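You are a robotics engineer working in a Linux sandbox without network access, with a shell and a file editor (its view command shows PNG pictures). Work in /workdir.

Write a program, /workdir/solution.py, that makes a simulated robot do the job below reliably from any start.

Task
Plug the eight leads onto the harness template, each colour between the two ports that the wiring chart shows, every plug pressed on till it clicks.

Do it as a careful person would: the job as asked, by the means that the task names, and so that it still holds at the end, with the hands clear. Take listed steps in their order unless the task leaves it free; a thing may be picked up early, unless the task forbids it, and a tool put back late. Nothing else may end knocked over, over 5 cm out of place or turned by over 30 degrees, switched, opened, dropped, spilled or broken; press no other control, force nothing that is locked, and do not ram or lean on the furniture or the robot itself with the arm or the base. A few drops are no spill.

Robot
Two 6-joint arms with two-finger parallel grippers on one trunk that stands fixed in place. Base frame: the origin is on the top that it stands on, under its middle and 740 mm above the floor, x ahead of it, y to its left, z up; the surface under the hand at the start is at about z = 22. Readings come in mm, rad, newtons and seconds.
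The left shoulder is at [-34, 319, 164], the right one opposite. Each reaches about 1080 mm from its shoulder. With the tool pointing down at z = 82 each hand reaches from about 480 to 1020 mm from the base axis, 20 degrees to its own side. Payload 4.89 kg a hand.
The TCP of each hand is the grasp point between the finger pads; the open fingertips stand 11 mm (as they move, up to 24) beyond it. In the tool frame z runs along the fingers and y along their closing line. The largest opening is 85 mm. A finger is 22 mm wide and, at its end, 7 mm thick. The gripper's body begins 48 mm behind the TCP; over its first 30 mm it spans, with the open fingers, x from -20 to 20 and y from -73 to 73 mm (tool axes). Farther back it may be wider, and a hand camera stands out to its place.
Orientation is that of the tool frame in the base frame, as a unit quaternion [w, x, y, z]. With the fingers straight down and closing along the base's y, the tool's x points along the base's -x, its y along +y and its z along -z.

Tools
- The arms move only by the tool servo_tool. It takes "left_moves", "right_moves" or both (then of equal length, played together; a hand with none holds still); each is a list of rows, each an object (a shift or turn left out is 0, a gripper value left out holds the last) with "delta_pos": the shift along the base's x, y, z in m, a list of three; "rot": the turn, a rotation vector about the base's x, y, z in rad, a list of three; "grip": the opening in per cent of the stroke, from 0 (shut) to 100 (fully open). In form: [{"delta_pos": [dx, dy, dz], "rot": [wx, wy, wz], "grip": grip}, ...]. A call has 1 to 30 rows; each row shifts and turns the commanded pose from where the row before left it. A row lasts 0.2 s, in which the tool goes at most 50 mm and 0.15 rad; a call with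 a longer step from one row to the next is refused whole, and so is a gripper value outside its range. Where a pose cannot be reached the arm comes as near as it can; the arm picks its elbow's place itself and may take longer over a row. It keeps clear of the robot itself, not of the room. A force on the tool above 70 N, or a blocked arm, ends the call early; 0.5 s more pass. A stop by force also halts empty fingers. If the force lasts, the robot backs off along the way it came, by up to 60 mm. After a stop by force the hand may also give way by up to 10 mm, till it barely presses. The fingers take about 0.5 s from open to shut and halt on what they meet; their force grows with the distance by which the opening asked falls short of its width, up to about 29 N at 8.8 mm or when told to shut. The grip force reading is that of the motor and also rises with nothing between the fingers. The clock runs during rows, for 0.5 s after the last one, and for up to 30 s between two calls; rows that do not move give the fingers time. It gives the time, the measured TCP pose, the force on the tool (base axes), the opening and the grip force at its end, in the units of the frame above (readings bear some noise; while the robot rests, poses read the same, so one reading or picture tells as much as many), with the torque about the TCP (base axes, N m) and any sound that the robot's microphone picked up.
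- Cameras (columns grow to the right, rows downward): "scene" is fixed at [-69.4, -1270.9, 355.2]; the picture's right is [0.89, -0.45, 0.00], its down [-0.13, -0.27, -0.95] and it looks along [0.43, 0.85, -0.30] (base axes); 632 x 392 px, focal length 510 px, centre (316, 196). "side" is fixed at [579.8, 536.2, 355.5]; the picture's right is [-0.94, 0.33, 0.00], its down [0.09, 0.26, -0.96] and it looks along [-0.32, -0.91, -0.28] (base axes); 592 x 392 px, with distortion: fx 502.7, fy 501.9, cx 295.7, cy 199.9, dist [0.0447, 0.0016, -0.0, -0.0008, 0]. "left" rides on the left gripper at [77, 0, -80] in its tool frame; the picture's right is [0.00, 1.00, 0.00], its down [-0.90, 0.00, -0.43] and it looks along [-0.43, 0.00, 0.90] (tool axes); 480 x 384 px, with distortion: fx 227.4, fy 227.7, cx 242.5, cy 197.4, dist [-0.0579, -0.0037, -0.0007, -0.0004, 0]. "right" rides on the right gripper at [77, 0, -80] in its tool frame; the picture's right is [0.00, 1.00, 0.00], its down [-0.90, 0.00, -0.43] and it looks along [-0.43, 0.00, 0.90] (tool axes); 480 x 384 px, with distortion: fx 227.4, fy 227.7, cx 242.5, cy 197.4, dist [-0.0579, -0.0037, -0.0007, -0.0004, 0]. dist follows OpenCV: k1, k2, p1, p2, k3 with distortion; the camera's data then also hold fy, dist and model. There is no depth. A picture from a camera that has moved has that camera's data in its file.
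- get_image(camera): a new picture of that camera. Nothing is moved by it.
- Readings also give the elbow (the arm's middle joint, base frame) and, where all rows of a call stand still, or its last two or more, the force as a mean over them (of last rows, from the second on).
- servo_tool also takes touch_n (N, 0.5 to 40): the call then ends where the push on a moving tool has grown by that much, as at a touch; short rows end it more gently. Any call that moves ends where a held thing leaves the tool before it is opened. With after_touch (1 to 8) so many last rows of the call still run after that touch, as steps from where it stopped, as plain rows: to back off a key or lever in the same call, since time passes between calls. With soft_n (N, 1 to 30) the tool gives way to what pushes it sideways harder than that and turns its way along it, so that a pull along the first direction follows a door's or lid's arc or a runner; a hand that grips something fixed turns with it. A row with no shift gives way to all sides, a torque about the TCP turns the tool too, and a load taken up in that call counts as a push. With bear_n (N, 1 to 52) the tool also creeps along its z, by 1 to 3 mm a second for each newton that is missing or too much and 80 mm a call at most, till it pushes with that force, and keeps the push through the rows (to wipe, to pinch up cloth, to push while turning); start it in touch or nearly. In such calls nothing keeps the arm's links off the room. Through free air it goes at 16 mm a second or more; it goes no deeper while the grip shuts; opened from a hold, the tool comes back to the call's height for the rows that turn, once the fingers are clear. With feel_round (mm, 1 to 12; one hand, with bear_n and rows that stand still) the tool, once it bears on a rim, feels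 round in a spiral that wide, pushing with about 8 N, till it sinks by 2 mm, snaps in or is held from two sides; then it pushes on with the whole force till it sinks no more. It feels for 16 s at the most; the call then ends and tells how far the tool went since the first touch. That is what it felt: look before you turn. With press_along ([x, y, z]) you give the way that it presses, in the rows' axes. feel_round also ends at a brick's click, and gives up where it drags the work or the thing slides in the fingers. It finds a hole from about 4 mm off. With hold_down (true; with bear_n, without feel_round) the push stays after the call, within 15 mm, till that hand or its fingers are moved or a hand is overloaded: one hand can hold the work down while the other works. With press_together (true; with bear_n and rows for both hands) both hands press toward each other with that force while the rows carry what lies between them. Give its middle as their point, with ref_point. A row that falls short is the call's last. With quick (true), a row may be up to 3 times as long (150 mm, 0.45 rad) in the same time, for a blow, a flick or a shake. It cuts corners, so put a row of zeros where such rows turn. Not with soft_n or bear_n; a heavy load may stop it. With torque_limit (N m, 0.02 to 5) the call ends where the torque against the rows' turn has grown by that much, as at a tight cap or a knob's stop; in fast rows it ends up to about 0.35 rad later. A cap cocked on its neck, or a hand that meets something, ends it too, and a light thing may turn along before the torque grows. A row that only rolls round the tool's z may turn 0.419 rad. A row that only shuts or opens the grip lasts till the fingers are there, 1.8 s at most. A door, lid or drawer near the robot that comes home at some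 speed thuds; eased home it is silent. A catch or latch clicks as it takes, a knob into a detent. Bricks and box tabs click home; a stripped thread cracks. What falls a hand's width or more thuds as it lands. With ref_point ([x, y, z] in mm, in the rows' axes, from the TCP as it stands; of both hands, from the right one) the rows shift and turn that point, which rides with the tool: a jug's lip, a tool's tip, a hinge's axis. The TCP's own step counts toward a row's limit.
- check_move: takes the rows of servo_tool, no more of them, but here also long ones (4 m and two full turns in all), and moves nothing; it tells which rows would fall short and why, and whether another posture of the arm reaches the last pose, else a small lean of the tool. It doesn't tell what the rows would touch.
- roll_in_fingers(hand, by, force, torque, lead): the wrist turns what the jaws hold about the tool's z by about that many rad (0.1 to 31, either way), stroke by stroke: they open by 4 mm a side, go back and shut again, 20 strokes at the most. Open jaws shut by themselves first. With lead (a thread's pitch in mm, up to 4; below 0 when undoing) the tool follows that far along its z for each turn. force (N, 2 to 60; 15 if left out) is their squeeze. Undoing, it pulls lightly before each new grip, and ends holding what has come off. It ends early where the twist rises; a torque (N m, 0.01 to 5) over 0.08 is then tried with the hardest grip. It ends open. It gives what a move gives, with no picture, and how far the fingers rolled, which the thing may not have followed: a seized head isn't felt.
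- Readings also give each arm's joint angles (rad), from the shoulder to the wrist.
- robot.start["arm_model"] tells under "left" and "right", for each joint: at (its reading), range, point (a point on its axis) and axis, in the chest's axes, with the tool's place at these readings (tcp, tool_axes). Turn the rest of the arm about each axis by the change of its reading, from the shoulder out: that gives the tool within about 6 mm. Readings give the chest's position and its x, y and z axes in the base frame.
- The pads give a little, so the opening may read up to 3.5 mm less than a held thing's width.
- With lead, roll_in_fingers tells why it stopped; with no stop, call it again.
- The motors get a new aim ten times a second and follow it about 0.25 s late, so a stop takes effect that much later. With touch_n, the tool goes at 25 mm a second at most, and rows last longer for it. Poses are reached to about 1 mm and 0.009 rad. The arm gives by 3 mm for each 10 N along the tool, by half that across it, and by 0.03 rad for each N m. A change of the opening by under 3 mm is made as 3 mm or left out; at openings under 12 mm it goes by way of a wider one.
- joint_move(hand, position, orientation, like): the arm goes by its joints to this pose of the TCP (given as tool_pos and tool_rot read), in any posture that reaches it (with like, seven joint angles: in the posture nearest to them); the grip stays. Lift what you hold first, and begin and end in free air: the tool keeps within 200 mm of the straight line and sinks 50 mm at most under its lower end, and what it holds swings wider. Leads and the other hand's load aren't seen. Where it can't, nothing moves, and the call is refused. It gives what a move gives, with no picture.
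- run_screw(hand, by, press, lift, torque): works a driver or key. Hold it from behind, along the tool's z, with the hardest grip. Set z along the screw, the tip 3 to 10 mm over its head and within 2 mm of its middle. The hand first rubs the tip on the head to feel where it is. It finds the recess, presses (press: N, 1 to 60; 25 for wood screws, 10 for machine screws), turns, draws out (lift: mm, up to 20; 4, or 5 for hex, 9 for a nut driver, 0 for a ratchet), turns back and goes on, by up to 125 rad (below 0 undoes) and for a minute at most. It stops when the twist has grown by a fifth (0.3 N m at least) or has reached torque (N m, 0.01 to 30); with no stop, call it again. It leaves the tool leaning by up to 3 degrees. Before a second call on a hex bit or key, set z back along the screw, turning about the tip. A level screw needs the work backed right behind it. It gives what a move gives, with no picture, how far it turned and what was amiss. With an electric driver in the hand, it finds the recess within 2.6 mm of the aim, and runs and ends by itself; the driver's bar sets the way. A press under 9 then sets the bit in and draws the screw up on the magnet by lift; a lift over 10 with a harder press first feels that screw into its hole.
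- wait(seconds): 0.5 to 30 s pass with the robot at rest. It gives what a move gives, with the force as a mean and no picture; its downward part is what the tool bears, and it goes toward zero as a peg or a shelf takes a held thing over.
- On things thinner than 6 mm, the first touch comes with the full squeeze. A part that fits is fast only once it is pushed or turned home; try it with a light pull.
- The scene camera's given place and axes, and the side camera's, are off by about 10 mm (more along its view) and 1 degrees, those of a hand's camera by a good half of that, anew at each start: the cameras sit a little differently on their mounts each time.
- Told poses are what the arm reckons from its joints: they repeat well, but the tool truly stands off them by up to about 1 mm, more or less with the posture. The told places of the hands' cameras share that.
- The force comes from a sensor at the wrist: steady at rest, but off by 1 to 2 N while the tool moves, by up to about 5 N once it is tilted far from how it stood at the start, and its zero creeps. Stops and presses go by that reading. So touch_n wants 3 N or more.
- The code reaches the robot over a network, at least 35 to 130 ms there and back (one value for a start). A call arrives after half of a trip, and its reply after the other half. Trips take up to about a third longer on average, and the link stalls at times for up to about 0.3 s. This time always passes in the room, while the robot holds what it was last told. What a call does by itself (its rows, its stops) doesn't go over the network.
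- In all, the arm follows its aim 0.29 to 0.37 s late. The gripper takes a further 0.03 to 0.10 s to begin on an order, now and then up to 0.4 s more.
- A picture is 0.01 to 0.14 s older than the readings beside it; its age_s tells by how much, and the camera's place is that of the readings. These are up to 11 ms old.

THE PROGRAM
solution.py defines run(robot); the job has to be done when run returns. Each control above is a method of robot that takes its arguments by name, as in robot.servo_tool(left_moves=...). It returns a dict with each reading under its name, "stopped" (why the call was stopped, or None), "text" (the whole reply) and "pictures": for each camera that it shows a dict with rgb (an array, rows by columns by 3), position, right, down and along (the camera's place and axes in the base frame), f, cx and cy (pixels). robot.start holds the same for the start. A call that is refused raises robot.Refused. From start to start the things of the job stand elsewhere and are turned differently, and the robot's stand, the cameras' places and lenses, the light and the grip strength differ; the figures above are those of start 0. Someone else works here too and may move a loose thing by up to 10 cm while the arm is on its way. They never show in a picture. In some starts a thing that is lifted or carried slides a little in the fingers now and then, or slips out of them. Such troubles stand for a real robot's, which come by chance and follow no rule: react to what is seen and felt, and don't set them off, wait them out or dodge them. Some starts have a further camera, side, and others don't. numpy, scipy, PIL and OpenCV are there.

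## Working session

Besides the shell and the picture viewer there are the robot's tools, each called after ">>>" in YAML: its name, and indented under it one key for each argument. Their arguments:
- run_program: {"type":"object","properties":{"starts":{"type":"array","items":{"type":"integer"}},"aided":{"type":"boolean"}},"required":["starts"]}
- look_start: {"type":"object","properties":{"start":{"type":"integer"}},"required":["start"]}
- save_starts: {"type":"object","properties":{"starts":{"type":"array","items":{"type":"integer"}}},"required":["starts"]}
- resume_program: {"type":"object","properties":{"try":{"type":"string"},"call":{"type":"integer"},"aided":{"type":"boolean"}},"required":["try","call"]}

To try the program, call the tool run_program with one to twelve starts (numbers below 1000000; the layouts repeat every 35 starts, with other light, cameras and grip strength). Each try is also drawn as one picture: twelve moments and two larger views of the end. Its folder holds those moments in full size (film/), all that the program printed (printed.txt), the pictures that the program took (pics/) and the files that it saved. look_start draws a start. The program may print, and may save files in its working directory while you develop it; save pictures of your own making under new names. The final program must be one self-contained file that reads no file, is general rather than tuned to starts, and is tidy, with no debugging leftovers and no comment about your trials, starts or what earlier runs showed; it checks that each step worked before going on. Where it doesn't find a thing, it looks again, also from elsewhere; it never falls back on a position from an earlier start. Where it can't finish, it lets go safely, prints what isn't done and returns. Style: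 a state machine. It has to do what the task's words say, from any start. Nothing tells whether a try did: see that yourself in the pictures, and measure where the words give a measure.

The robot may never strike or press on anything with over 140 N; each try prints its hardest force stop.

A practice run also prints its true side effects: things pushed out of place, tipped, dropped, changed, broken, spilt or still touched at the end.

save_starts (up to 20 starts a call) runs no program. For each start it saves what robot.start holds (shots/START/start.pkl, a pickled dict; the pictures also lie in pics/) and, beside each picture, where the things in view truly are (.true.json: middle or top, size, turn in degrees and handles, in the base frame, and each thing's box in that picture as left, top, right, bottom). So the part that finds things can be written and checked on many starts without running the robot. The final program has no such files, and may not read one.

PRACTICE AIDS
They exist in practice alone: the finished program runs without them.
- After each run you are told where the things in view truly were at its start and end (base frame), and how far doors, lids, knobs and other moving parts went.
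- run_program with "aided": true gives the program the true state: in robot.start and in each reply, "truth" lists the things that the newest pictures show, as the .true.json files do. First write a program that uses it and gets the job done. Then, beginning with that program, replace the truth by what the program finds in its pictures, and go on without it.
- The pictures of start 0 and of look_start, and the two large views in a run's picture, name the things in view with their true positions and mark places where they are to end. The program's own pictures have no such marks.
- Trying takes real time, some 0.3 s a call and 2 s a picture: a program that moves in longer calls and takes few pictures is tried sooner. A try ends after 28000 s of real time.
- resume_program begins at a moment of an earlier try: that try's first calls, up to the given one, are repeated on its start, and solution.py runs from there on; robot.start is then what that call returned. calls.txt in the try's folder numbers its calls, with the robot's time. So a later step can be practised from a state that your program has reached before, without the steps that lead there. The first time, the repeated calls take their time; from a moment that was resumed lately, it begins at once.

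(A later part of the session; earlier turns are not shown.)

```bash
cd /workdir/dev; cat parts/p1_base.py parts/p2_colour.py
```

```text
"""Plugs the eight leads onto the harness template as the wiring chart shows.

Lengths are in mm, angles in degrees unless a name says otherwise, places in the base frame.
The right hand does the work and its camera the looking; the left hand keeps out of the way.
A pose is [x, y, z, yaw, pitch] of the point midway between the shut fingertips.
"""
import contextlib
import itertools
from dataclasses import dataclass, field
from enum import Enum, auto

import cv2
import numpy as np
from scipy.ndimage import gaussian_filter1d, map_coordinates
from scipy.optimize import brentq, least_squares, linear_sum_assignment
from scipy.spatial.transform import Rotation

# ---------------------------------------------------------------- the things

# Template, in its own frame: origin in the middle of its top, x toward the pickups.
PORTS = {
    "battery": (-96, -156), "jack": (-96, -72), "tone": (-96, 6),
    "volume out": (-96, 72), "volume t": (-96, 114), "volume in": (-96, 156),
    "preamp 9v": (-20, -156), "preamp out": (-20, -114), "preamp in": (-20, -72),
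    "switch out": (-20, 30), "switch b": (-20, 72), "switch m": (-20, 114), "switch n": (-20, 156),
    "bridge": (58, -122), "middle": (58, 0), "neck": (58, 122),
}
OUTLINE = (-131, 132, -186, 186)
PANELS = [(-124, -52, 50, 178), (-46, 26, 8, 178), (-46, 26, -178, -50)]
PARTS = [(-80, -52, -167, -109), (-80, -53, -86, -57), (-78, -54, -6, 18), (-78, -54, 66, 90),
         (7, 21, 40, 102), (7, 20, -172, -127),
         (87, 113, -164, -80), (87, 113, -42, 42), (87, 113, 80, 164)]
LEVER = (10, 18, 66, 76)
FOOT = (-106.0, -160.0, 0.0)   # the near one on the right; a cord may run behind it, under the template
BOARD_TOP, PARTS_TOP, LEVER_TOP = 22.0, 41.0, 52.0
DISC_RADIUS, DISC_TOP, PIN_TOP = 9.0, 26.0, 34.1

# Plug: heights count from its mouth; the cord leaves it sideways through a stub.
RADIUS, HEIGHT, COLLAR_RADIUS, COLLAR_HEIGHT = 8.0, 20.0, 7.0, 4.0
BODY_MIDDLE = (HEIGHT + COLLAR_HEIGHT) / 2
STUB_HEIGHT, STUB_RADIUS, STUB_REACH, CORD_RADIUS = 13.0, 2.3, 14.0, 1.3

# Lead: how much longer it is than its ports are apart, how far out its hanging end swings from the held one,
# how far that end is dragged to stand it up, and how far it is eased back once it has been pulled straight.
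SLACK, OVERHANG, DRAG, EASE = 108.0, 37.0, 30.0, 12.0

# Gripper.
TIP, STROKE, FINGER_HALF_WIDTH, FINGER_THICKNESS = 24.3, 85.0, 11.0, 7.0
UP = np.array([0.0, 0.0, 1.0])

RELEASE = 26.0                             # the opening that lets go of a plug
HOVER = 36.0                               # the height of a plug's mouth over its port before it goes on
STRETCH_HEIGHT = 42.0                      # and over the bench while its cord is pulled straight
ARCHES = 88.0                              # the height at which the fingers pass over the cords on the template
PUSH, HARDEST_PUSH = 32.0, 48.0            # N: on a plug in the fingers, and on its top
PATIENCE, ALL_PATIENCE = 16, 60            # the setbacks after which a lead is left, and the whole job
PARKED = np.array([400.0, 400.0, 380.0])   # where the left hand waits


# ---------------------------------------------------------------- geometry

def unit(v):
    return v / (np.linalg.norm(v, axis=-1, keepdims=True) + 1e-9)


def wrap(angle):
    return (angle + 180.0) % 360.0 - 180.0


def heading(v):
    return np.degrees(np.arctan2(v[..., 1], v[..., 0]))


def level(angle):
    """The horizontal unit vector with that heading."""
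    a = np.radians(angle)
    return np.stack([np.cos(a), np.sin(a), np.zeros_like(a)], -1)


def spin(angle):
    return Rotation.from_euler("z", angle, degrees=True).as_matrix()


def tool_axes(pose):
    """Columns x, y, z of the tool. With pitch above 0 the wrist leans toward the yaw's heading."""
    pose = np.asarray(pose, float)
    ahead, pitch = level(pose[..., 3]), np.radians(pose[..., 4:5])
    return np.stack([-ahead * np.cos(pitch) + UP * np.sin(pitch), np.cross(UP, ahead),
                     -ahead * np.sin(pitch) - UP * np.cos(pitch)], -1)


def shifted(pose, by):
    return np.r_[pose[:3] + by, pose[3:]]


def segment_distance(points, a, b):
    along = b - a
    share = np.clip(((points - a) * along).sum(-1) / ((along * along).sum(-1) + 1e-9), 0, 1)
    return np.linalg.norm(points - a - share[..., None] * along, axis=-1)


def ramp(value, low, high):
    return np.clip((value - low) / (high - low), 0, 1)


def disc(radius):
    r = int(np.ceil(radius))
    return (np.hypot(*np.mgrid[-r:r + 1, -r:r + 1]) <= radius + 0.01).astype(np.uint8)


class View:
    """A picture of the hand camera; mount is the camera's shift and turn from its told place."""

    def __init__(self, picture, mount=None):
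        self.picture, self.rgb = picture, picture["rgb"]
        u, _, vt = np.linalg.svd(np.array([picture[k] for k in ("right", "down", "along")], float).T)
        mount = np.zeros(6) if mount is None else mount
        self.eye = np.array(picture["position"], float) + u @ vt @ mount[:3]
        self.axes = u @ vt @ Rotation.from_rotvec(mount[3:]).as_matrix()
        self.focal = np.array([picture["f"], picture.get("fy", picture["f"])])
        self.centre = np.array([picture["cx"], picture["cy"]])
        self.lens = np.array(picture.get("dist", np.zeros(5)), float)

    def _bend(self, p):
        k1, k2, p1, p2, k3 = self.lens
        x, y = p[..., 0], p[..., 1]
        r2 = np.minimum(x * x + y * y, 3.0)
        gain = 1 + r2 * (k1 + r2 * (k2 + r2 * k3))
        return np.stack([x * gain + 2 * p1 * x * y + p2 * (r2 + 2 * x * x),
                         y * gain + 2 * p2 * x * y + p1 * (r2 + 2 * y * y)], -1)

    def project(self, points):
        c = (np.asarray(points, float) - self.eye) @ self.axes
        return self._bend(c[..., :2] / np.maximum(c[..., 2:], 1e-3)) * self.focal + self.centre

    def ray(self, pixels):
        bent = (np.asarray(pixels, float) - self.centre) / self.focal
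        p = bent
        for _ in range(10):
            p = p + bent - self._bend(p)
        return unit(np.concatenate([p, np.ones_like(p[..., :1])], -1) @ self.axes.T)

    def at_height(self, pixels, z):
        ray = self.ray(pixels)
        return self.eye + ray * (z - self.eye[2]) / ray[..., 2:]

    def sample(self, points, image=None):
        """The picture's values at a grid of points."""
        pixels = np.clip(self.project(points), -9, 999).astype(np.float32)
        image = self.rgb if image is None else image
        return cv2.remap(image, pixels[..., 0], pixels[..., 1], cv2.INTER_LINEAR)

    def shows(self, points):
        """Whether points fall in the part of the picture that the open fingers leave free."""
        column, row = np.moveaxis(self.project(points), -1, 0)
        height, width = self.rgb.shape[:2]
        free = (row < 212) | ((row < 340) & (abs(column - self.centre[0]) < 55))
        return free & (row > 2) & (row < height - 3) & (column > 2) & (column < width - 3)


# ---------------------------------------------------------------- colours

WOOD = np.array([150.0, 120.0, 92.0], np.float32)
# Where each lead's colour lies from the bench's own in the plane of chroma().
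HUES = {"red": (120, -110), "orange": (115, -20), "yellow": (115, 72), "green": (-118, 145),
        "blue": (-190, -32), "purple": (-80, -72)}
PLUG_HUES = {"red": 317, "orange": 350, "yellow": 35, "green": 131, "blue": 189, "purple": 210}
GREY = (-52, 0)
COLOURS = list(HUES) + ["white", "black"]
# By what share a cord of each colour changes the bench's red, green and blue.
CORD_TINTS = np.array([(1, -37, -32), (10, -14, -33), (25, 33, -22), (-34, -12, -20), (-38, -25, 27), (-19, -30, 20),
                       (25, 42, 70), (-40, -42, -40)], np.float32) / 100


def chroma(rgb):
    """Hue and saturation of a white-balanced image as a vector from the colour of wood."""
    rgb = rgb + WOOD * 0.05
    share = rgb / rgb.sum(-1, keepdims=True) - WOOD / WOOD.sum()
    return np.stack([(share[..., 0] - share[..., 2]) * 350, share[..., 1] * 600], -1)


def toward(tint, hue):
    """How far a tint goes toward a hue and how far it strays, as shares of that hue."""
    hue = np.array(hue, np.float32) / np.dot(hue, hue)
    return tint @ hue, abs(tint[..., 0] * hue[1] - tint[..., 1] * hue[0])


def likeness(rgb, ground, colour, close=False):
    """0 to 1 for each pixel: how much it looks like a lead of that colour on that ground."""
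    tint = chroma(rgb)
    if colour in HUES:
        along, astray = toward(tint, HUES[colour])
        along = along * ramp(astray - 0.15 * along, 0.25, 0.1)
        if not close:
            return ramp(along, 0.15, 0.6)
        brightness = np.clip(rgb.sum(-1) / ground.sum(-1), 0.75, 1.5)
        full = np.clip(np.percentile(along, 97), 0.6, 1.3)
        return ramp(np.minimum(along / full, 1 - (1 - along / full) * brightness), 0.2, 0.75)
    plain = ramp(np.linalg.norm(tint - np.array(GREY) * 0.6, axis=-1), 85, 55)
    if colour == "white":
        paler = (rgb[..., 2] / ground[..., 2] - 1) * ramp(toward(tint, GREY)[0], 0.0, 0.4) * plain
        full = np.clip(np.percentile(paler, 97), 0.4, 1.6) if close else 0.7
        return ramp(paler / full, 0.15, 0.8)
    darker = rgb[..., 0] / ground[..., 0]
    grey = ramp(toward(tint, GREY)[0], 0.3, 0.8) * ramp(darker, 1.0, 0.8)
    return np.maximum(ramp(darker, 0.72, 0.38), grey) * plain


def could_be(tone, colour):
    """Whether a white-balanced tone may be that of a plug of that colour."""
    tint = chroma(tone)
    if colour not in HUES:
        return np.linalg.norm(tint) < 78 and tint[0] < -15
    return colour == min(PLUG_HUES, key=lambda other: abs(wrap(PLUG_HUES[other] - heading(tint))))


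def cord_share(change, colour, others):
    """How much of a cord of that colour each pixel holds, where it may be mixed with one of the others."""
    own, shares, misfits = CORD_TINTS[COLOURS.index(colour)], [], []
    for other in others:
        pair = np.array([own, CORD_TINTS[COLOURS.index(other)]])
        second = np.maximum(change @ np.linalg.pinv(pair)[:, 1:], 0)
        first = np.maximum((change - second * pair[1]) @ own / (own @ own), 0)
        shares.append(first)
        misfits.append(np.linalg.norm(change - first[..., None] * own - second * pair[1], axis=-1) + 0.03 * first)
    return np.take_along_axis(np.array(shares), np.argmin(misfits, 0)[None], 0)[0]


def ground_of(rgb, span):
    """The image with everything narrower than about half the span (pixels) taken out."""
    step = max(int(span / 15), 1)
    small = np.clip(rgb[::step, ::step] * 0.7, 1, 255).astype(np.uint8)
    smooth = cv2.medianBlur(small, 15).astype(np.float32) / 0.7
    return cv2.resize(smooth, rgb.shape[1::-1], interpolation=cv2.INTER_LINEAR)


# ---------------------------------------------------------------- plugs in pictures

@dataclass
class Plug:
    """A plug's place: the middle of its body, and its axes (stub, sideways, mouth to top)."""
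    middle: np.ndarray
    axes: np.ndarray
    match: float = 1.0

    @property
    def stub(self):
        return self.axes[:, 0]

    @property
    def axis(self):
        return self.axes[:, 2]

    @property
    def tilt(self):
        return np.degrees(np.arccos(np.clip(self.axis[2], -1, 1)))

    def at(self, height):
        return self.middle + self.axis * (height - BODY_MIDDLE)


def plug_axes(stub, axis):
    side = unit(np.cross(axis, stub))
    return np.stack([np.cross(side, axis), side, axis], -1)


class Patch:
    """A view redrawn as if aimed straight at one point, for comparing it with a plug's outline."""
    STEP, HALF = 0.8, 26

    def __init__(self, view, balance, point, colour):
        self.eye, self.range = view.eye, np.linalg.norm(point - view.eye)
        self.along = unit(point - view.eye)
        right = unit(np.cross(view.axes[:, 1], self.along))
        self.across = np.stack([right, np.cross(self.along, right)], -1)
        wide = np.moveaxis(np.mgrid[-45:46, -45:46][::-1], 0, -1) * self.STEP
        points = point + wide @ self.across.T
        rgb = view.sample(points, view.rgb.astype(np.float32)) * balance
        rgb = cv2.GaussianBlur(rgb, (0, 0), 0.6)
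        ground = ground_of(rgb, 75)
        inner = (slice(45 - self.HALF, 46 + self.HALF),) * 2
        self.rgb, self.points, self.grid = rgb[inner], points[inner], wide[inner].astype(np.float32)
        body = likeness(rgb, ground, colour, close=True)[inner].astype(np.float32)
        self.body = cv2.morphologyEx(body, cv2.MORPH_CLOSE, disc(1.5))
        along, astray = toward(chroma(self.rgb), GREY)
        along -= np.clip(toward(chroma(ground[inner]), GREY)[0], 0, 0.5)
        shiny = ramp(self.rgb[..., 2] / ground[inner][..., 2], 1.0, 1.5)
        self.metal = np.maximum(ramp(along, 0.15, 0.6) * (colour != "black"), shiny)
        self.metal = (self.metal * ramp(astray, 0.6, 0.3) * (1 - self.body)).astype(np.float32)
        self.valid = view.shows(self.points)
        self.near = self.valid & (np.linalg.norm(self.grid, axis=-1) < 20.5)
        self.colour = colour

    def blob_ray(self, with_metal):
        """The ray through the plug-sized blob nearest to the patch's middle, or None."""
        solid = cv2.GaussianBlur((self.body + with_metal * self.metal) * self.valid, (0, 0), 1.0) > 0.45
        solid = cv2.morphologyEx(solid.astype(np.uint8), cv2.MORPH_CLOSE, disc(2))
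        count, _, stats, centres = cv2.connectedComponentsWithStats(
            cv2.morphologyEx(solid, cv2.MORPH_OPEN, disc(5)))
        centres = [(centres[i] - self.HALF) * self.STEP for i in range(1, count)
                   if stats[i, cv2.CC_STAT_AREA] * self.STEP ** 2 < 620]
        if not centres:
            return None
        return unit(self.along * self.range + self.across @ min(centres, key=np.linalg.norm))

    def _flat(self, points):
        scale = self.range / ((points - self.eye) @ self.along)[:, None]
        return ((points - self.eye) @ self.across * scale).astype(np.float32), scale.astype(np.float32)

    def _cylinder(self, grid, start, end, radius):
        """Distance of the grid's points from the outlines of cylinders."""
        (a, scale_a), (b, scale_b) = self._flat(start), self._flat(end)
        length = np.linalg.norm(b - a, axis=1, keepdims=True) + 1e-6
        way = (b - a + 1e-6) / np.linalg.norm(b - a + 1e-6, axis=1, keepdims=True)
        normal = way[:, ::-1] * np.float32([-1, 1])
        s = way @ grid.T - (way * a).sum(1, keepdims=True)
        t = abs(normal @ grid.T - (normal * a).sum(1, keepdims=True))
        width = radius * (scale_a + (scale_b - scale_a) * np.clip(s / length, 0, 1))
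        distance = np.maximum(t - width, np.maximum(-s, s - length))
        for centre, offset, r in ((start, s, radius * scale_a), (end, s - length, radius * scale_b)):
            facing = abs((unit(end - start) * unit(centre - self.eye)).sum(1, keepdims=True))
            minor = r * np.maximum(facing, 0.08).astype(np.float32)
            p, q = offset / minor, t / r
            g = np.sqrt(p * p + q * q) + 1e-6
            rim = (g - 1) * g / (np.sqrt((p / minor) ** 2 + (q / r) ** 2) + 1e-7)
            distance = np.minimum(distance, np.maximum(rim, t - r))
        return distance

    def outline(self, middles, axes, swell, keep):
        """What share of each kept pixel plugs' coloured parts, their collars and their lit parts would cover."""
        grid, stub, axis = self.grid[keep], axes[:, :, 0], axes[:, :, 2]
        mouth = middles - axis * BODY_MIDDLE
        shoulder, root, top = (mouth + axis * height for height in (COLLAR_HEIGHT, STUB_HEIGHT, HEIGHT))

        def cover(*cylinder):
            return np.clip(0.5 + (np.float32(swell)[:, None] - self._cylinder(grid, *cylinder)) / 2.0, 0, 1)
        body, collar = cover(shoulder, top, RADIUS), cover(mouth, shoulder, COLLAR_RADIUS)
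        neck = np.maximum(cover(root, root + stub * STUB_REACH, STUB_RADIUS),
                          cover(root, root + stub * (STUB_REACH + 4), CORD_RADIUS))
        coloured = lit = np.maximum(body, neck)
        if self.colour == "white":
            ridge, upright = 4 * unit(UP - axis * axis[:, 2:]), ramp(axis[:, 2:], 0.5, 0.8)
            lit = (upright * cover(top - axis * 0.2, top, RADIUS)
                   + ramp(abs(axis[:, 2:]), 0.8, 0.5) * cover(shoulder + axis + ridge, top - axis + ridge, 4.5))
            lit = np.maximum(lit, 0.6 * neck * (1 - body))
        mouth_first = ((axis * unit(middles - self.eye)).sum(1) > 0)[:, None]
        in_front = np.where(mouth_first, 1 - collar, 1)
        return coloured * in_front, np.where(mouth_first, collar, collar * (1 - coloured)), lit * in_front

    def misfit(self, middles, axes, swell, sparse=False):
        keep = self.near & (np.indices(self.near.shape) % 2 == 0).all(0) if sparse else self.near
        coloured, collar, lit = self.outline(middles, axes, swell, keep)
        body, metal = self.body[keep], self.metal[keep]
        shaded = (coloured - lit) * (0.15 + 0.6 * body)
        if self.colour not in HUES:
            lit = lit + shaded + collar * (0.15 + 0.5 * body)
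        return np.concatenate([lit - body, 0.6 * (0.6 * collar - metal) * (1 - (shaded > 0) * coloured)], 1)


def lowest_point(middles, axes):
    rise = axes[..., 2, 2]
    lean = np.sqrt(np.maximum(1 - rise * rise, 0) + 1e-4)
    body = -abs(rise) * (HEIGHT - BODY_MIDDLE) - lean * RADIUS
    stub = axes[..., 2, 0] * STUB_REACH + rise * (STUB_HEIGHT - BODY_MIDDLE) - CORD_RADIUS
    return middles[..., 2] + np.min([body, stub, -rise * BODY_MIDDLE - lean * COLLAR_RADIUS], 0)


def descend(residuals, start, steps, rounds=14):
    """Damped least squares for a function that takes many guesses at once; gives (cost, guess)."""
    x, damping = np.array(start, float), 0.05
    cost = np.inf
    for _ in range(rounds):
        r = residuals(np.vstack([x, x + np.diag(steps)])).astype(float)
        slope = r[1:] - r[0]
        normal = slope @ slope.T
        tries = [x - steps * np.linalg.solve(normal + (d * np.diag(normal).mean() + 1e-9) * np.eye(len(x)),
                                             slope @ r[0]) * gain
                 for d, gain in ((damping * 0.1, 2.0), (damping * 0.1, 1.0), (damping, 1.0), (damping * 20, 1.0))]
        costs = (residuals(np.array(tries)).astype(float) ** 2).sum(1)
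        cost = r[0] @ r[0]
        if costs.min() > cost - 0.02:
            break
        x, cost = tries[costs.argmin()], costs.min()
    return cost, x


def fit_plug(views, balance, guess, colour, with_metal):
    """The plug on the bench that best explains the views near a guessed place, or None."""
    for _ in range(2):
        patches = [Patch(v, balance, guess, colour) for v in views]
        rays = [(p.eye, p.blob_ray(with_metal)) for p in patches]
        rays = [(eye, np.eye(3) - np.outer(r, r)) for eye, r in rays if r is not None]
        if len(rays) < 2:
            return None
        guess = np.linalg.solve(sum(m for _, m in rays) + 0.003 * np.eye(3),
                                sum(m @ eye for eye, m in rays) + 0.003 * guess)
    patches = [Patch(v, balance, guess, colour) for v in views]
    tones = np.vstack([p.rgb[p.valid & (p.body > 0.5) & (np.linalg.norm(p.grid, axis=-1) < 10)] for p in patches])
    if not len(tones) or colour != "black" and not could_be(np.median(tones, 0), colour):
        return None
    turns = level(np.arange(0, 360, 15.0))
    families = [[plug_axes(t, UP) for t in turns], [plug_axes(t, -UP) for t in turns],
                [plug_axes(np.cross(UP, t) * np.cos(r) + UP * np.sin(r), t)
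                 for t in turns for r in np.radians([-15, 40, 90, 140, 195])]]
    results = []
    for family, keep in zip(families, (1, 1, 4)):
        family = np.array(family)
        middles, swell = np.tile(guess, (len(family), 1)), np.zeros(len(family))
        costs = sum((p.misfit(middles, family, swell, True) ** 2).sum(1) for p in patches)
        seeds = []
        for axes in family[np.argsort(costs)]:
            if len(seeds) < keep and all(np.trace(axes.T @ s) < 2.0 for s in seeds):
                seeds.append(axes)
        if keep > 1:
            seeds.append(seeds[0] * [1, -1, -1])
        for seed in seeds:
            def residuals(x, seed=seed):
                axes = Rotation.from_rotvec(x[:, 3:6]).as_matrix() @ seed
                rest = lowest_point(x[:, :3], axes)
                askew = axes[:, 2:, 2] * axes[:, :2, 2]
                priors = np.column_stack([x[:, 6] * 2, 3 * np.minimum(rest, 0) + 7 * np.tanh(np.maximum(rest, 0) / 4),
                                          7 * askew / np.hypot(0.1, np.linalg.norm(askew, axis=1, keepdims=True))])
                return np.hstack([p.misfit(x[:, :3], axes, x[:, 6]) for p in patches] + [priors])
            cost, x = descend(residuals, np.r_[guess, np.zeros(4)], np.r_[[0.2] * 3, [0.025] * 3, 0.1])
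            results.append((cost, Plug(x[:3], Rotation.from_rotvec(x[3:6]).as_matrix() @ seed)))
    cost, plug = min(results, key=lambda r: r[0])
    blank = sum((p.body ** 2 + (0.6 * p.metal) ** 2)[p.near].sum() for p in patches)
    plug.match = 1 - cost / (blank + 1e-6)
    plug.results, plug.patches = results, patches  #D
    return plug
```

```bash
cd /workdir/dev; cat parts/p3_board.py parts/p4_arm.py
```

```text
# ---------------------------------------------------------------- the template in pictures

def on_board(board, points):
    """Points of the template's frame in the base frame; board is [x, y, z, yaw]."""
    return np.asarray(points, float) @ spin(board[3]).T + board[:3]


def box_grid(box, step):
    """Level points all over a box (x from, x to, y from, y to), rows along x."""
    x, y = np.meshgrid(np.arange(box[0], box[1], step), np.arange(box[2], box[3], step), indexing="ij")
    return np.stack([x, y, np.zeros_like(x)], -1).astype(float)


def in_box(points, box):
    x, y = points[..., 0], points[..., 1]
    return (x >= box[0]) & (x <= box[1]) & (y >= box[2]) & (y <= box[3])


def spot_board(view):
    """The template's rough place from its pattern of green panels, or None."""
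    step = 4.0
    grid = box_grid((0, 760, -900, 150), step) + UP * BOARD_TOP
    rgb = view.sample(grid).astype(np.float32)
    green = np.where(rgb[..., 1] > rgb[..., 0] * 1.25, 1.0, -0.5) * view.shows(grid)
    around, best = box_grid((-220, 221, -220, 221), step), (0.0, None)
    for yaw in np.arange(-45, 46, 2.0):
        local = around @ spin(yaw)
        pattern = np.any([in_box(local, p) for p in PANELS], 0) * 1.5 - in_box(local, OUTLINE) * 0.5
        score = cv2.filter2D(green, -1, pattern, borderType=cv2.BORDER_CONSTANT) / (pattern > 0).sum()
        if score.max() > best[0]:
            best = score.max(), np.r_[grid[np.unravel_index(score.argmax(), score.shape)], yaw]
    return best[1] if best[0] > 0.6 else None


def board_edges():
    """Points on the edges of the panels and port discs, their outward normals, and which are discs."""
    rows = []
    for x0, x1, y0, y1 in PANELS:
        for s in np.linspace(0.08, 0.92, 14):
            x, y = x0 + (x1 - x0) * s, y0 + (y1 - y0) * s
            rows += [(x, y0, 0, 0, -1, 0), (x, y1, 0, 0, 1, 0), (x0, y, 0, -1, 0, 0), (x1, y, 0, 1, 0, 0)]
    for port in PORTS.values():
        for out in level(np.arange(0, 360, 18.0)):
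            rows.append(np.r_[port + out[:2] * DISC_RADIUS, DISC_TOP - BOARD_TOP, out])
    rows = np.array(rows, float)
    return rows[:, :3], rows[:, 3:], rows[:, 2] > 0


EDGE_POINTS, EDGE_NORMALS, EDGE_ON_DISC = board_edges()


def find_edges(view, board, reach, usable):
    """Where the picture has the template's edges, searched that many mm to both sides."""
    points, normals = on_board(board, EDGE_POINTS), EDGE_NORMALS @ spin(board[3]).T
    pixels = view.project(points)
    across = unit(view.project(points + 0.5 * np.cross(normals, UP)) - pixels)[:, ::-1] * [1, -1]
    scale = 2 * ((view.project(points + 0.5 * normals) - pixels) * across).sum(1)
    across *= np.sign(scale)[:, None]
    offsets = np.linspace(-1, 1, 41) * (np.maximum(reach * abs(scale), 2) + 2)[:, None]
    line = np.moveaxis(pixels[:, None] + offsets[..., None] * across[:, None], -1, 0)[::-1]
    red, blue = (map_coordinates(view.rgb[..., c].astype(float), line, order=1) for c in (0, 2))
    spacing = offsets[:, 1] - offsets[:, 0]
    slope = gaussian_filter1d(np.where(EDGE_ON_DISC[:, None], -blue, red), 2, axis=1, order=1) / spacing[:, None]
    each, peak = np.arange(len(points)), slope[:, 4:-4].argmax(1) + 4
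    before, here, after = (slope[each, peak + k] for k in (-1, 0, 1))
    found = offsets[each, peak] + spacing * 0.5 * (before - after) / np.minimum(before - 2 * here + after, -1e-6)
    facing = ((points - view.eye) * normals).sum(1)
    good = (here > 6) & (peak > 4) & (peak < 36) & view.shows(points) & usable
    good &= ((points - view.eye) @ view.axes[:, 2] > 30)
    good &= ~EDGE_ON_DISC | ((facing > -10) & (facing < 0.45 * (view.eye[2] - DISC_TOP)))
    return good, (pixels + found[:, None] * across)[good], across[good]


def fit_board(pictures, unpack, start, prior, reaches, usable=True):
    """Fits numbers that unpack to (board, mount) to the template's edges; gives them and the share that fit."""
    x = np.array(start, float)
    for reach in reaches:
        board, mount = unpack(x)
        edges = [find_edges(View(p, mount), board, reach, usable) for p in pictures]

        def residuals(x):
            board, mount = unpack(x)
            points = on_board(board, EDGE_POINTS)
            return np.concatenate([((View(p, mount).project(points[good]) - pixels) * across).sum(1)
                                   for p, (good, pixels, across) in zip(pictures, edges)] + [prior(x)])
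        result = least_squares(residuals, x, loss="soft_l1" if reach > 4 else "cauchy", f_scale=0.4,
                               x_scale="jac", max_nfev=25)
        x = result.x
    in_view = sum((View(p, mount).shows(on_board(board, EDGE_POINTS)) & usable).sum() for p in pictures)
    return x, (abs(result.fun) < 0.5).sum() / max(in_view, 50)


def newly_coloured(now, before, colour):
    """0 to 1 for each pixel: how much it looks like a lead of that colour that the empty template lacked."""
    tint, changed = chroma(now), ramp(np.linalg.norm(np.log((now + 12) / (before + 12)), axis=-1), 0.15, 0.35)
    if colour == "green":
        was_green = likeness(before, before, colour)
        return changed * likeness(now, now, colour) * np.maximum(1 - was_green, now[..., 1] > 1.12 * before[..., 1])
    if colour in HUES:
        return changed * likeness(now, now, colour)
    grey = ramp(np.linalg.norm(tint - np.array(GREY), axis=-1), 50, 30)
    return changed * grey * (ramp(now[..., 1], 90, 130) if colour == "white" else ramp(now[..., 1], 125, 95))


def find_stray(views, references, balance, board, colour, seated):
    """(likelihood, place) of a plug of that colour on the template, leaving out those seated at the given places."""
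    box = np.array(OUTLINE) + [-10, 10, -10, 10]
    best = 0.0, None
    for height in np.arange(8, 30, 4.0):
        grid = on_board(board, box_grid(box, 1.5) + UP * height)
        votes, shown = [], []
        for view, reference in zip(views, references):
            now, before = (cv2.GaussianBlur(v.sample(grid) * balance, (0, 0), 0.7) for v in (view, reference))
            vote = newly_coloured(now, before, colour).astype(np.float32)
            vote = cv2.morphologyEx(cv2.morphologyEx(vote, cv2.MORPH_CLOSE, disc(1)), cv2.MORPH_OPEN, disc(2))
            free = view.shows(grid)
            for foot in seated:
                ends = view.at_height(view.project(foot + np.outer((0, HEIGHT), UP)), grid[0, 0, 2])
                free &= segment_distance(grid, *ends) > RADIUS + 1
            votes.append(cv2.GaussianBlur(vote * free, (0, 0), 2.5))
            shown.append(cv2.GaussianBlur(free.astype(np.float32), (0, 0), 2.5))
        score = np.sum(votes, 0) / (np.sum(shown, 0) + 0.4)
        if score.max() > best[0]:
            best = score.max(), grid[np.unravel_index(score.argmax(), score.shape)]
    return best


# ---------------------------------------------------------------- the chart in pictures

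# The chart leans on a stand and draws the ports as the template has them. Its place is [x, y, yaw] of its foot.
CHART_SLOPE, CHART_MIDDLE, CHART_STRETCH = 60.0, 142.5, 1.04
CHART_HALF_WIDTH, CHART_LENGTH, CHART_DEPTH = 204.0, 308.0, 190.0


def chart_axes(yaw):
    """Up the chart's face, across it, and out of it."""
    ahead, slope = level(np.asarray(yaw, float)), np.radians(CHART_SLOPE)
    return (ahead * np.cos(slope) + UP * np.sin(slope), np.cross(UP, ahead),
            UP * np.cos(slope) - ahead * np.sin(slope))


def chart_dots(charts):
    up, across, _ = (a[:, None] for a in chart_axes(charts[:, 2]))
    ports = np.array(list(PORTS.values()), float)
    return (charts * [1, 1, 0])[:, None] + (ports[:, :1] + CHART_MIDDLE) * up + ports[:, 1:] * CHART_STRETCH * across


def read_chart(views, balance, near):
    """The chart's place and the two ports of each colour, or None if they cannot be read for sure."""
    images = [cv2.GaussianBlur(v.rgb * balance, (0, 0), 1.0) for v in views]
    marks = []
    for rgb in images:
        ink = np.max([likeness(rgb, rgb, c) for c in HUES], 0).astype(np.float32)
        marks.append(cv2.GaussianBlur(cv2.morphologyEx(ink, cv2.MORPH_OPEN, disc(3.5)), (0, 0), 2.5))
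    chart = np.array(near, float)
    for step, count in ((np.array([5, 5, 2.0]), 16), (np.array([1, 1, 0.4]), 6)):
        charts = chart + np.mgrid[(slice(-count, count + 1),) * 3].reshape(3, -1).T * step
        dots = chart_dots(charts).reshape(-1, len(PORTS) * (2 * count + 1), 3)
        score = sum(v.sample(dots, mark) * v.shows(dots) for v, mark in zip(views, marks))
        chart = charts[score.reshape(len(charts), -1).sum(1).argmax()]
    dots = chart_dots(chart[None])
    seen = np.array([v.shows(dots)[0] for v in views])
    if not seen.any(0).all():
        return None
    tones = np.array([v.sample(dots, rgb)[0] for v, rgb in zip(views, images)])
    tones = (tones * seen[..., None]).sum(0) / seen.sum(0)[:, None]
    paper = np.tile(np.percentile(tones.max(1), 75) * WOOD / WOOD[0], (len(tones), 1))
    fits = np.array([likeness(tones, paper, c) for c in COLOURS for _ in range(2)])
    slots, ports = linear_sum_assignment(-fits)
    if fits[slots, ports].min() < 0.3:
        return None
    names = np.array(list(PORTS))[ports].reshape(-1, 2)
    return chart, {colour: tuple(map(str, pair)) for colour, pair in zip(COLOURS, names)}


def chart_solid(chart):
    """The chart with its stand as (outward normal, offset) of bounding planes."""
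    up, across, out = chart_axes(chart[2])
    foot, ahead = chart * [1, 1, 0], level(chart[2])
    return [(out, out @ foot), (across, across @ foot + CHART_HALF_WIDTH), (-across, CHART_HALF_WIDTH - across @ foot),
            (UP, up[2] * CHART_LENGTH), (-ahead, -ahead @ foot)]


# ---------------------------------------------------------------- the arm and the room

UPPER_ARM, FOREARM, WRIST_SIDE, WRIST_LINK, WRIST_BACK = 425.0, 392.0, 133.5, 100.0, 242.0
CAMERA = np.array([77.0, 0.0, -80.0 - TIP])
# The mast on the trunk and the parked left arm, as rods: one end, the other end, the distance to keep.
TRUNK = [((-15, 0, 0), (-150, 0, 900), 54), ((106, 290, 0), (-85, 220, 540), 135)]


def hand_points(opening):
    """Points over the hand's surface, in tool axes from the fingertips."""
    inner = opening / 2
    outer = inner + FINGER_THICKNESS
    rings = [(0, 11, inner), (0, 11, outer), (-5, 9, outer + 6), (-15, 10, outer + 6), (-28, 11, outer + 6),
             (-38, 12, outer + 12), (-52, 18, max(outer + 26, 48)), (-72, 20, 64 + opening / 9),
             (-100, 22, 64 + opening / 9)]
    points = [(x * half, side * y, z) for z, half, y in rings for side in (-1, 1) for x in (-1, -0.5, 0, 0.5, 1)]
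    points += [(x * 21, y, -72) for x in (-1, 1) for y in (-35, 0, 35)]
    points += [(*(out[:2] * r), z) for z, r in ((-100, 36), (-140, 48), (-190, 42), (-235, 46))
               for out in level(np.arange(0, 360, 45.0))]
    points += [(-60, y, z) for y in (-16, -5, 5, 16) for z in (-104, -119, -135, -150)]
    points += [CAMERA + (x, y, z) for x, z in ((-13, -4), (15, 9), (26, -16), (0, -28)) for y in (-16, 16)]
    return np.array(points, float)


class Arm:
    """Joint angles of the right arm at poses, and how far it then stays from itself."""

    def __init__(self, start):
        model = start["arm_model"]["right"]
        self.shoulder = np.array(start["chest position"], float) + model["point"][0]
        self.limits = np.array(model["range"], float)[[0, 1, 3, 4, 5, 6]]

    def bearing(self, point):
        """The yaw at which the last joint is about in the middle of its range."""
        away = point[..., :2] - self.shoulder[:2]
        side = WRIST_SIDE / np.maximum(np.linalg.norm(away, axis=-1), 240)
        return heading(away) - np.degrees(np.arcsin(side))

    def solve(self, poses):
        """Gives the joints' least margin (rad), the least margin to the arm itself, and the wrist's balls."""
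        axes, tips = tool_axes(poses), poses[:, :3] - self.shoulder
        tool_x, tool_y, tool_z = np.moveaxis(axes, -1, 0)
        wrist = tips - (WRIST_BACK + TIP) * tool_z
        radius = np.linalg.norm(wrist[:, :2], axis=1)
        first = np.radians(heading(wrist)) - np.arcsin(WRIST_SIDE / np.maximum(radius, WRIST_SIDE))
        out = level(np.degrees(first))
        side = np.cross(UP, out)
        link = unit(np.cross(tool_z, side))
        knuckle = wrist - WRIST_LINK * link
        x, z = (knuckle * out).sum(1), knuckle[:, 2]
        bend = np.clip((x * x + z * z - UPPER_ARM ** 2 - FOREARM ** 2) / (2 * UPPER_ARM * FOREARM), -1, 1)
        third = np.arccos(bend)
        second = np.pi / 2 - np.arctan2(z, x) - np.arctan2(FOREARM * np.sin(third), UPPER_ARM + FOREARM * bend)
        fourth = np.arctan2(link[:, 2], (link * out).sum(1)) + second + third
        fifth = np.arccos(np.clip((tool_z * side).sum(1), -1, 1))
        nominal = np.degrees(first) - poses[:, 3]
        sixth = np.degrees(np.arctan2((link * tool_y).sum(1), -(link * tool_x).sum(1)))
        joints = np.stack([first, second, third, fourth, fifth, np.radians(nominal + wrap(sixth - nominal))], 1)
        slack = np.minimum(joints - self.limits[:, 0], self.limits[:, 1] - joints).min(1)
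        slack = np.minimum(slack, np.minimum(np.sin(fifth) - 0.4, (radius - 165) / 100))

        joint = 138 * side
        elbow = joint + UPPER_ARM * (out * np.sin(second)[:, None] + UP * np.cos(second)[:, None])
        local = np.array([(0, s * y, z) for s in (-1, 1) for y, z in ((48, -24), (60, -59), (60, -89))]
                         + [(82, 0, -115), (0, 0, -114), (0, 0, -170), (0, 0, -229)], float)
        balls = np.stack([knuckle, knuckle - 60 * side, knuckle - 127 * side], 1)
        parts = np.concatenate([tips[:, None] + local @ np.swapaxes(axes, 1, 2), balls], 1)
        sizes = np.array([42] * 6 + [42, 85, 85, 85] + [90] * 3)
        gaps = [segment_distance(parts, a[:, None], b[:, None]) - sizes - r for a, b, r in (
            (0 * joint - UP * self.shoulder[2], 0 * joint, 62), (0 * joint, joint, 60), (joint, elbow, 55))]
        gaps.append(segment_distance(parts[:, :10], (elbow - 131 * side)[:, None], balls[:, 2:]) - sizes[:10] - 34)
        balls = np.concatenate([wrist[:, None], balls], 1)
        rods = [(joint, elbow, 50), (elbow + 9 * side, elbow - 111 * side, 55), (elbow - 131 * side, balls[:, 3], 38),
                (balls[:, 1], balls[:, 3], 40), (wrist, tips, 45)]
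        for a, b, size in rods:
            points = np.linspace(a, b, 8, axis=1) + self.shoulder
            gaps += [segment_distance(points, np.array(foot), np.array(top)) - size - r for foot, top, r in TRUNK]
        return slack, np.hstack(gaps).min(1), balls + self.shoulder


class Room:
    """What stands on the bench, as maps of the distance to things of a few heights."""
    BOX, STEP = (-60, 800, -1000, 320), 1.5

    def __init__(self):
        self.grid = box_grid(self.BOX, self.STEP)
        self.layers, self.planes = {}, []

    def cells(self, points):
        index = np.rint((points[..., :2] - (self.BOX[0], self.BOX[2])) / self.STEP).astype(int)
        return tuple(np.clip(index[..., k], 0, self.grid.shape[k] - 1) for k in (0, 1))

    def distances(self, mask):
        cells = np.minimum(cv2.distanceTransform((~mask).astype(np.uint8), cv2.DIST_L2, 5), 400)
        return (cells - 0.5) * self.STEP

    def put(self, name, top, mask):
        self.layers[name] = top, self.distances(mask)

    def put_posts(self, name, top, radius, places):
        mask = np.zeros(self.grid.shape[:2], bool)
        if len(places):
            mask[self.cells(np.array(places))] = True
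        self.layers[name] = top, self.distances(mask) + self.STEP / 2 - radius

    def put_board(self, board):
        local = (self.grid - board[:3]) @ spin(board[3])
        self.put("board", BOARD_TOP, in_box(local, OUTLINE))
        self.put("parts", PARTS_TOP, np.any([in_box(local, p) for p in PARTS], 0))
        self.put("lever", LEVER_TOP, in_box(local, LEVER))

    def beside(self, name, points):
        """Level distance of points from the things of one map."""
        return self.layers[name][1][self.cells(points)]

    def gap(self, points, skip=()):
        """Distance of points from the nearest thing; below 0 inside one. The bench itself is left out."""
        cells, gap = self.cells(points), np.full(points.shape[:-1], 300.0)
        for name, (top, layer) in self.layers.items():
            if name not in skip:
                beside, above = layer[cells], points[..., 2] - top
                gap = np.minimum(gap, np.where((beside > 0) & (above > 0), np.hypot(beside, above),
                                               np.maximum(beside, above)))
        for solid in self.planes:
            gap = np.minimum(gap, np.max([points @ normal - offset for normal, offset in solid], 0))
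        return gap


class Stuck(Exception):
    """A step did not go as planned; the state machine looks again and goes on."""


class Hand:
    """Moves the right hand along ways that are checked against the arm and the room."""

    def __init__(self, robot):
        self.robot, self.reply = robot, robot.start
        self.arm, self.room = Arm(robot.start), Room()
        self.mount, self.opening = np.zeros(6), STROKE
        self.clicks = self.pops = 0
        self.arches = 0.0   # how high the cords of seated plugs may stand over the template
        self.pose = np.zeros(5)
        self.pose[3] = self.arm.bearing(np.array(self.reply["right_tool_pos"], float))
        self.follow()

    def measured(self):
        w, x, y, z = self.reply["right_tool_rot"]
        axes = Rotation.from_quat([x, y, z, w]).as_matrix()
        return np.array(self.reply["right_tool_pos"], float) + TIP * axes[:, 2], axes

    def follow(self):
        """Takes the measured pose for the commanded one, as the robot does after a stop."""
        tip, self.axes = self.measured()
        yaw = self.pose[3] + wrap(heading(self.axes[:, 1]) - 90 - self.pose[3])
        self.pose = np.r_[tip, yaw, np.degrees(np.arctan2(self.axes[2, 0], -self.axes[2, 2]))]

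    @property
    def force(self):
        return np.array(self.reply.get("right_mean force", self.reply["right_contact_force"]), float)

    @property
    def width(self):
        return self.reply["right_opening"]

    def nearest_turn(self, place, yaw):
        """That yaw as the last joint can take it at that place."""
        middle = self.arm.bearing(place)
        return middle + wrap(yaw - middle)

    def margin(self, poses, opening, skip=()):
        """The room (mm) left around the hand and arm at each pose; below 0 the pose is not to be taken."""
        poses = np.atleast_2d(poses)
        slack, own, balls = self.arm.solve(poses)
        local = hand_points(opening)
        points = poses[:, None, :3] + local @ np.swapaxes(tool_axes(poses), 1, 2)
        allowance = np.clip(-local[:, 2] * 0.06 - 1, 0, 8)
        bench = np.where(local[:, 2] < -20, points[..., 2], 300 * points[..., 2])
        gap = np.minimum(self.room.gap(points, skip), bench) - allowance
        wrist = np.minimum(self.room.gap(balls, skip), balls[..., 2]) - 68
        return np.min([gap.min(1), wrist.min(1), own, (slack - 0.06) * 100], 0)

    def leeway(self, poses, force):
        """The room (mm) that the arm has from itself when it pushes down from these poses with that force."""
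        slack, own, _ = self.arm.solve(np.array(poses) - [0, 0, 0.33 * force + 4, 0, 0])
        return np.minimum(own, (slack - 0.06) * 100)

    def steps(self, way, speed=240.0, rate=40.0):
        """The poses of the rows that follow a way at that many mm/s and degrees/s."""
        poses = []
        for a, b in zip(way, way[1:]):
            angle = np.hypot(*(b - a)[3:])
            travel = np.linalg.norm((b - a)[:3]) + np.radians(angle) * TIP
            poses += list(np.linspace(a, b, int(max(travel / speed, angle / rate) / 0.2) + 2)[1:])
        return np.array(poses)

    def listen(self, reply):
        sounds = " ".join(line for line in reply["text"].splitlines() if "heard" in line)
        self.clicks += sounds.count("snap")
        self.pops += sounds.count("pop")
        return reply

    def send(self, rows, **options):
        self.reply = self.listen(self.robot.servo_tool(right_moves=rows, **options))
        if self.reply["stopped"] or "bear_n" in options:
            self.follow()
        return self.reply["stopped"]

    def move(self, *way, speed=240.0, rate=40.0, opening=None, rest=0, **options):
        """Follows the way unchecked. Only a touch that was asked for may stop it; tells whether one did."""
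        poses = self.steps([self.pose] + [np.array(p, float) for p in way], speed, rate)
        # The force reading shifts as the tool turns, so a call that feels for a touch turns by little.
        turned = np.cumsum(np.hypot(*np.diff(np.vstack([self.pose, poses]), axis=0)[:, 3:].T)) * ("touch_n" in options)
        parts = [part for run in np.split(poses, np.flatnonzero(np.diff(turned // 35)) + 1)
                 for part in np.array_split(run, -(-len(run) // 26))]
        for part in parts:
            rows = []
            for pose in part:
                axes = tool_axes(pose)
                shift = pose[:3] - self.pose[:3] - TIP * (axes - self.axes)[:, 2]
                rows.append({"delta_pos": list(shift / 1000),
                             "rot": list(Rotation.from_matrix(axes @ self.axes.T).as_rotvec())})
                self.pose, self.axes = pose, axes
            if opening is not None:
                rows[0]["grip"], self.opening, opening = 100 * opening / STROKE, opening, None
            stopped = self.send(rows + [{}] * rest * (part is parts[-1]), **options)
            if stopped and "as much as was asked" in stopped:
                return True
            if stopped:
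                raise Stuck(stopped)
        tip, axes = self.measured()
        off = np.linalg.norm(tip - self.pose[:3]) + 50 * np.linalg.norm(axes - self.axes)
        if rest or off > 25:
            self.follow()
        if off > 25:
            raise Stuck("the arm fell short")
        return False

    def grip(self, opening):
        self.opening = min(opening, STROKE)
        self.send([{"grip": 100 * self.opening / STROKE}])

    def shut(self, gently):
        """Shuts the fingers; gently, it goes by small steps, in case they meet something that stands fast."""
        openings = [*np.arange(self.opening - 3.5, RADIUS, -3.5)] * int(gently) + [0.0]
        self.opening = 0.0
        self.send([{"grip": 100 * opening / STROKE} for opening in openings])

    def look(self):
        return View(self.listen(self.robot.get_image(camera="right"))["pictures"]["right"], self.mount)

    def route(self, goal, opening, lowest=70.0, over_board=0.0):
        """The shortest clear way to a pose by up, across and down, by way of one more pose if need be."""
        here, ways = self.pose, [[]]
        middle = (here + goal) / 2
        outward = unit((middle[:3] - self.arm.shoulder) * [1, 1, 0])
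        for height in (lowest, lowest + 30, lowest + 80, lowest + 150):
            a, b = (np.r_[p[:2], max(p[2], height), p[3:]] for p in (here, goal))
            ways.append([a, b])
            for out, pitch in itertools.product((0, 40, 90, 160, -60), (middle[4], 0, 25)):
                via = np.r_[(a + b)[:3] / 2 + out * outward, middle[3], pitch]
                ways += [[a, via, b], [a, np.r_[via[:3], a[3], pitch], np.r_[via[:3], b[3], pitch], b]]
        for out, pitch in itertools.product((40, 90, 160), (0, 25)):
            a, b = (np.r_[p[:3] + out * unit((p[:3] - self.arm.shoulder) * [1, 1, 0]), p[3:]] for p in (here, goal))
            a[2], b[2] = max(a[2], lowest), max(b[2], lowest)
            ways.append([a, np.r_[a[:4], pitch], np.r_[b[:4], pitch], b])
        ways = [(self.steps([here] + way + [goal], 60, 25), way) for way in ways]
        ends = self.margin([here, goal], opening)
        for poses, way in sorted(ways, key=lambda pair: len(pair[0]) + 5 * self.among_cords(pair[0])):
            near = [np.linalg.norm(poses[:, :3] - p[:3], axis=1) + np.hypot(*(poses - p)[:, 3:].T) for p in (here, goal)]
            need = np.minimum(5, np.minimum(ends[0] - 1 + near[0] / 12, ends[1] - 1 + near[1] / 12))
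            if over_board and (poses[self.room.beside("board", poses) < 0, 2] < over_board).any():
                continue
            if (self.margin(poses, opening) >= need).all():
                return [p for p, before in zip(way + [goal], [here] + way) if abs(p - before).max() > 1e-6] or [goal]
        raise Stuck("no clear way")

    def among_cords(self, poses):
        """How deep a way goes among the cords on the template, but for where it begins and ends."""
        if not self.arches:
            return 0.0
        ends = np.min([p[2] - 10 + 2 * np.linalg.norm((poses - p)[:, :2], axis=1) for p in (self.pose, poses[-1])], 0)
        return max(((np.minimum(ends, self.arches) - poses[:, 2]) * (self.room.beside("board", poses) < 45)).max(), 0)

    def travel(self, goal, opening=None, lowest=70.0, **options):
        width = max(self.width, opening or 0)
        return self.move(*self.route(np.array(goal, float), width, lowest), opening=opening, **options)
```

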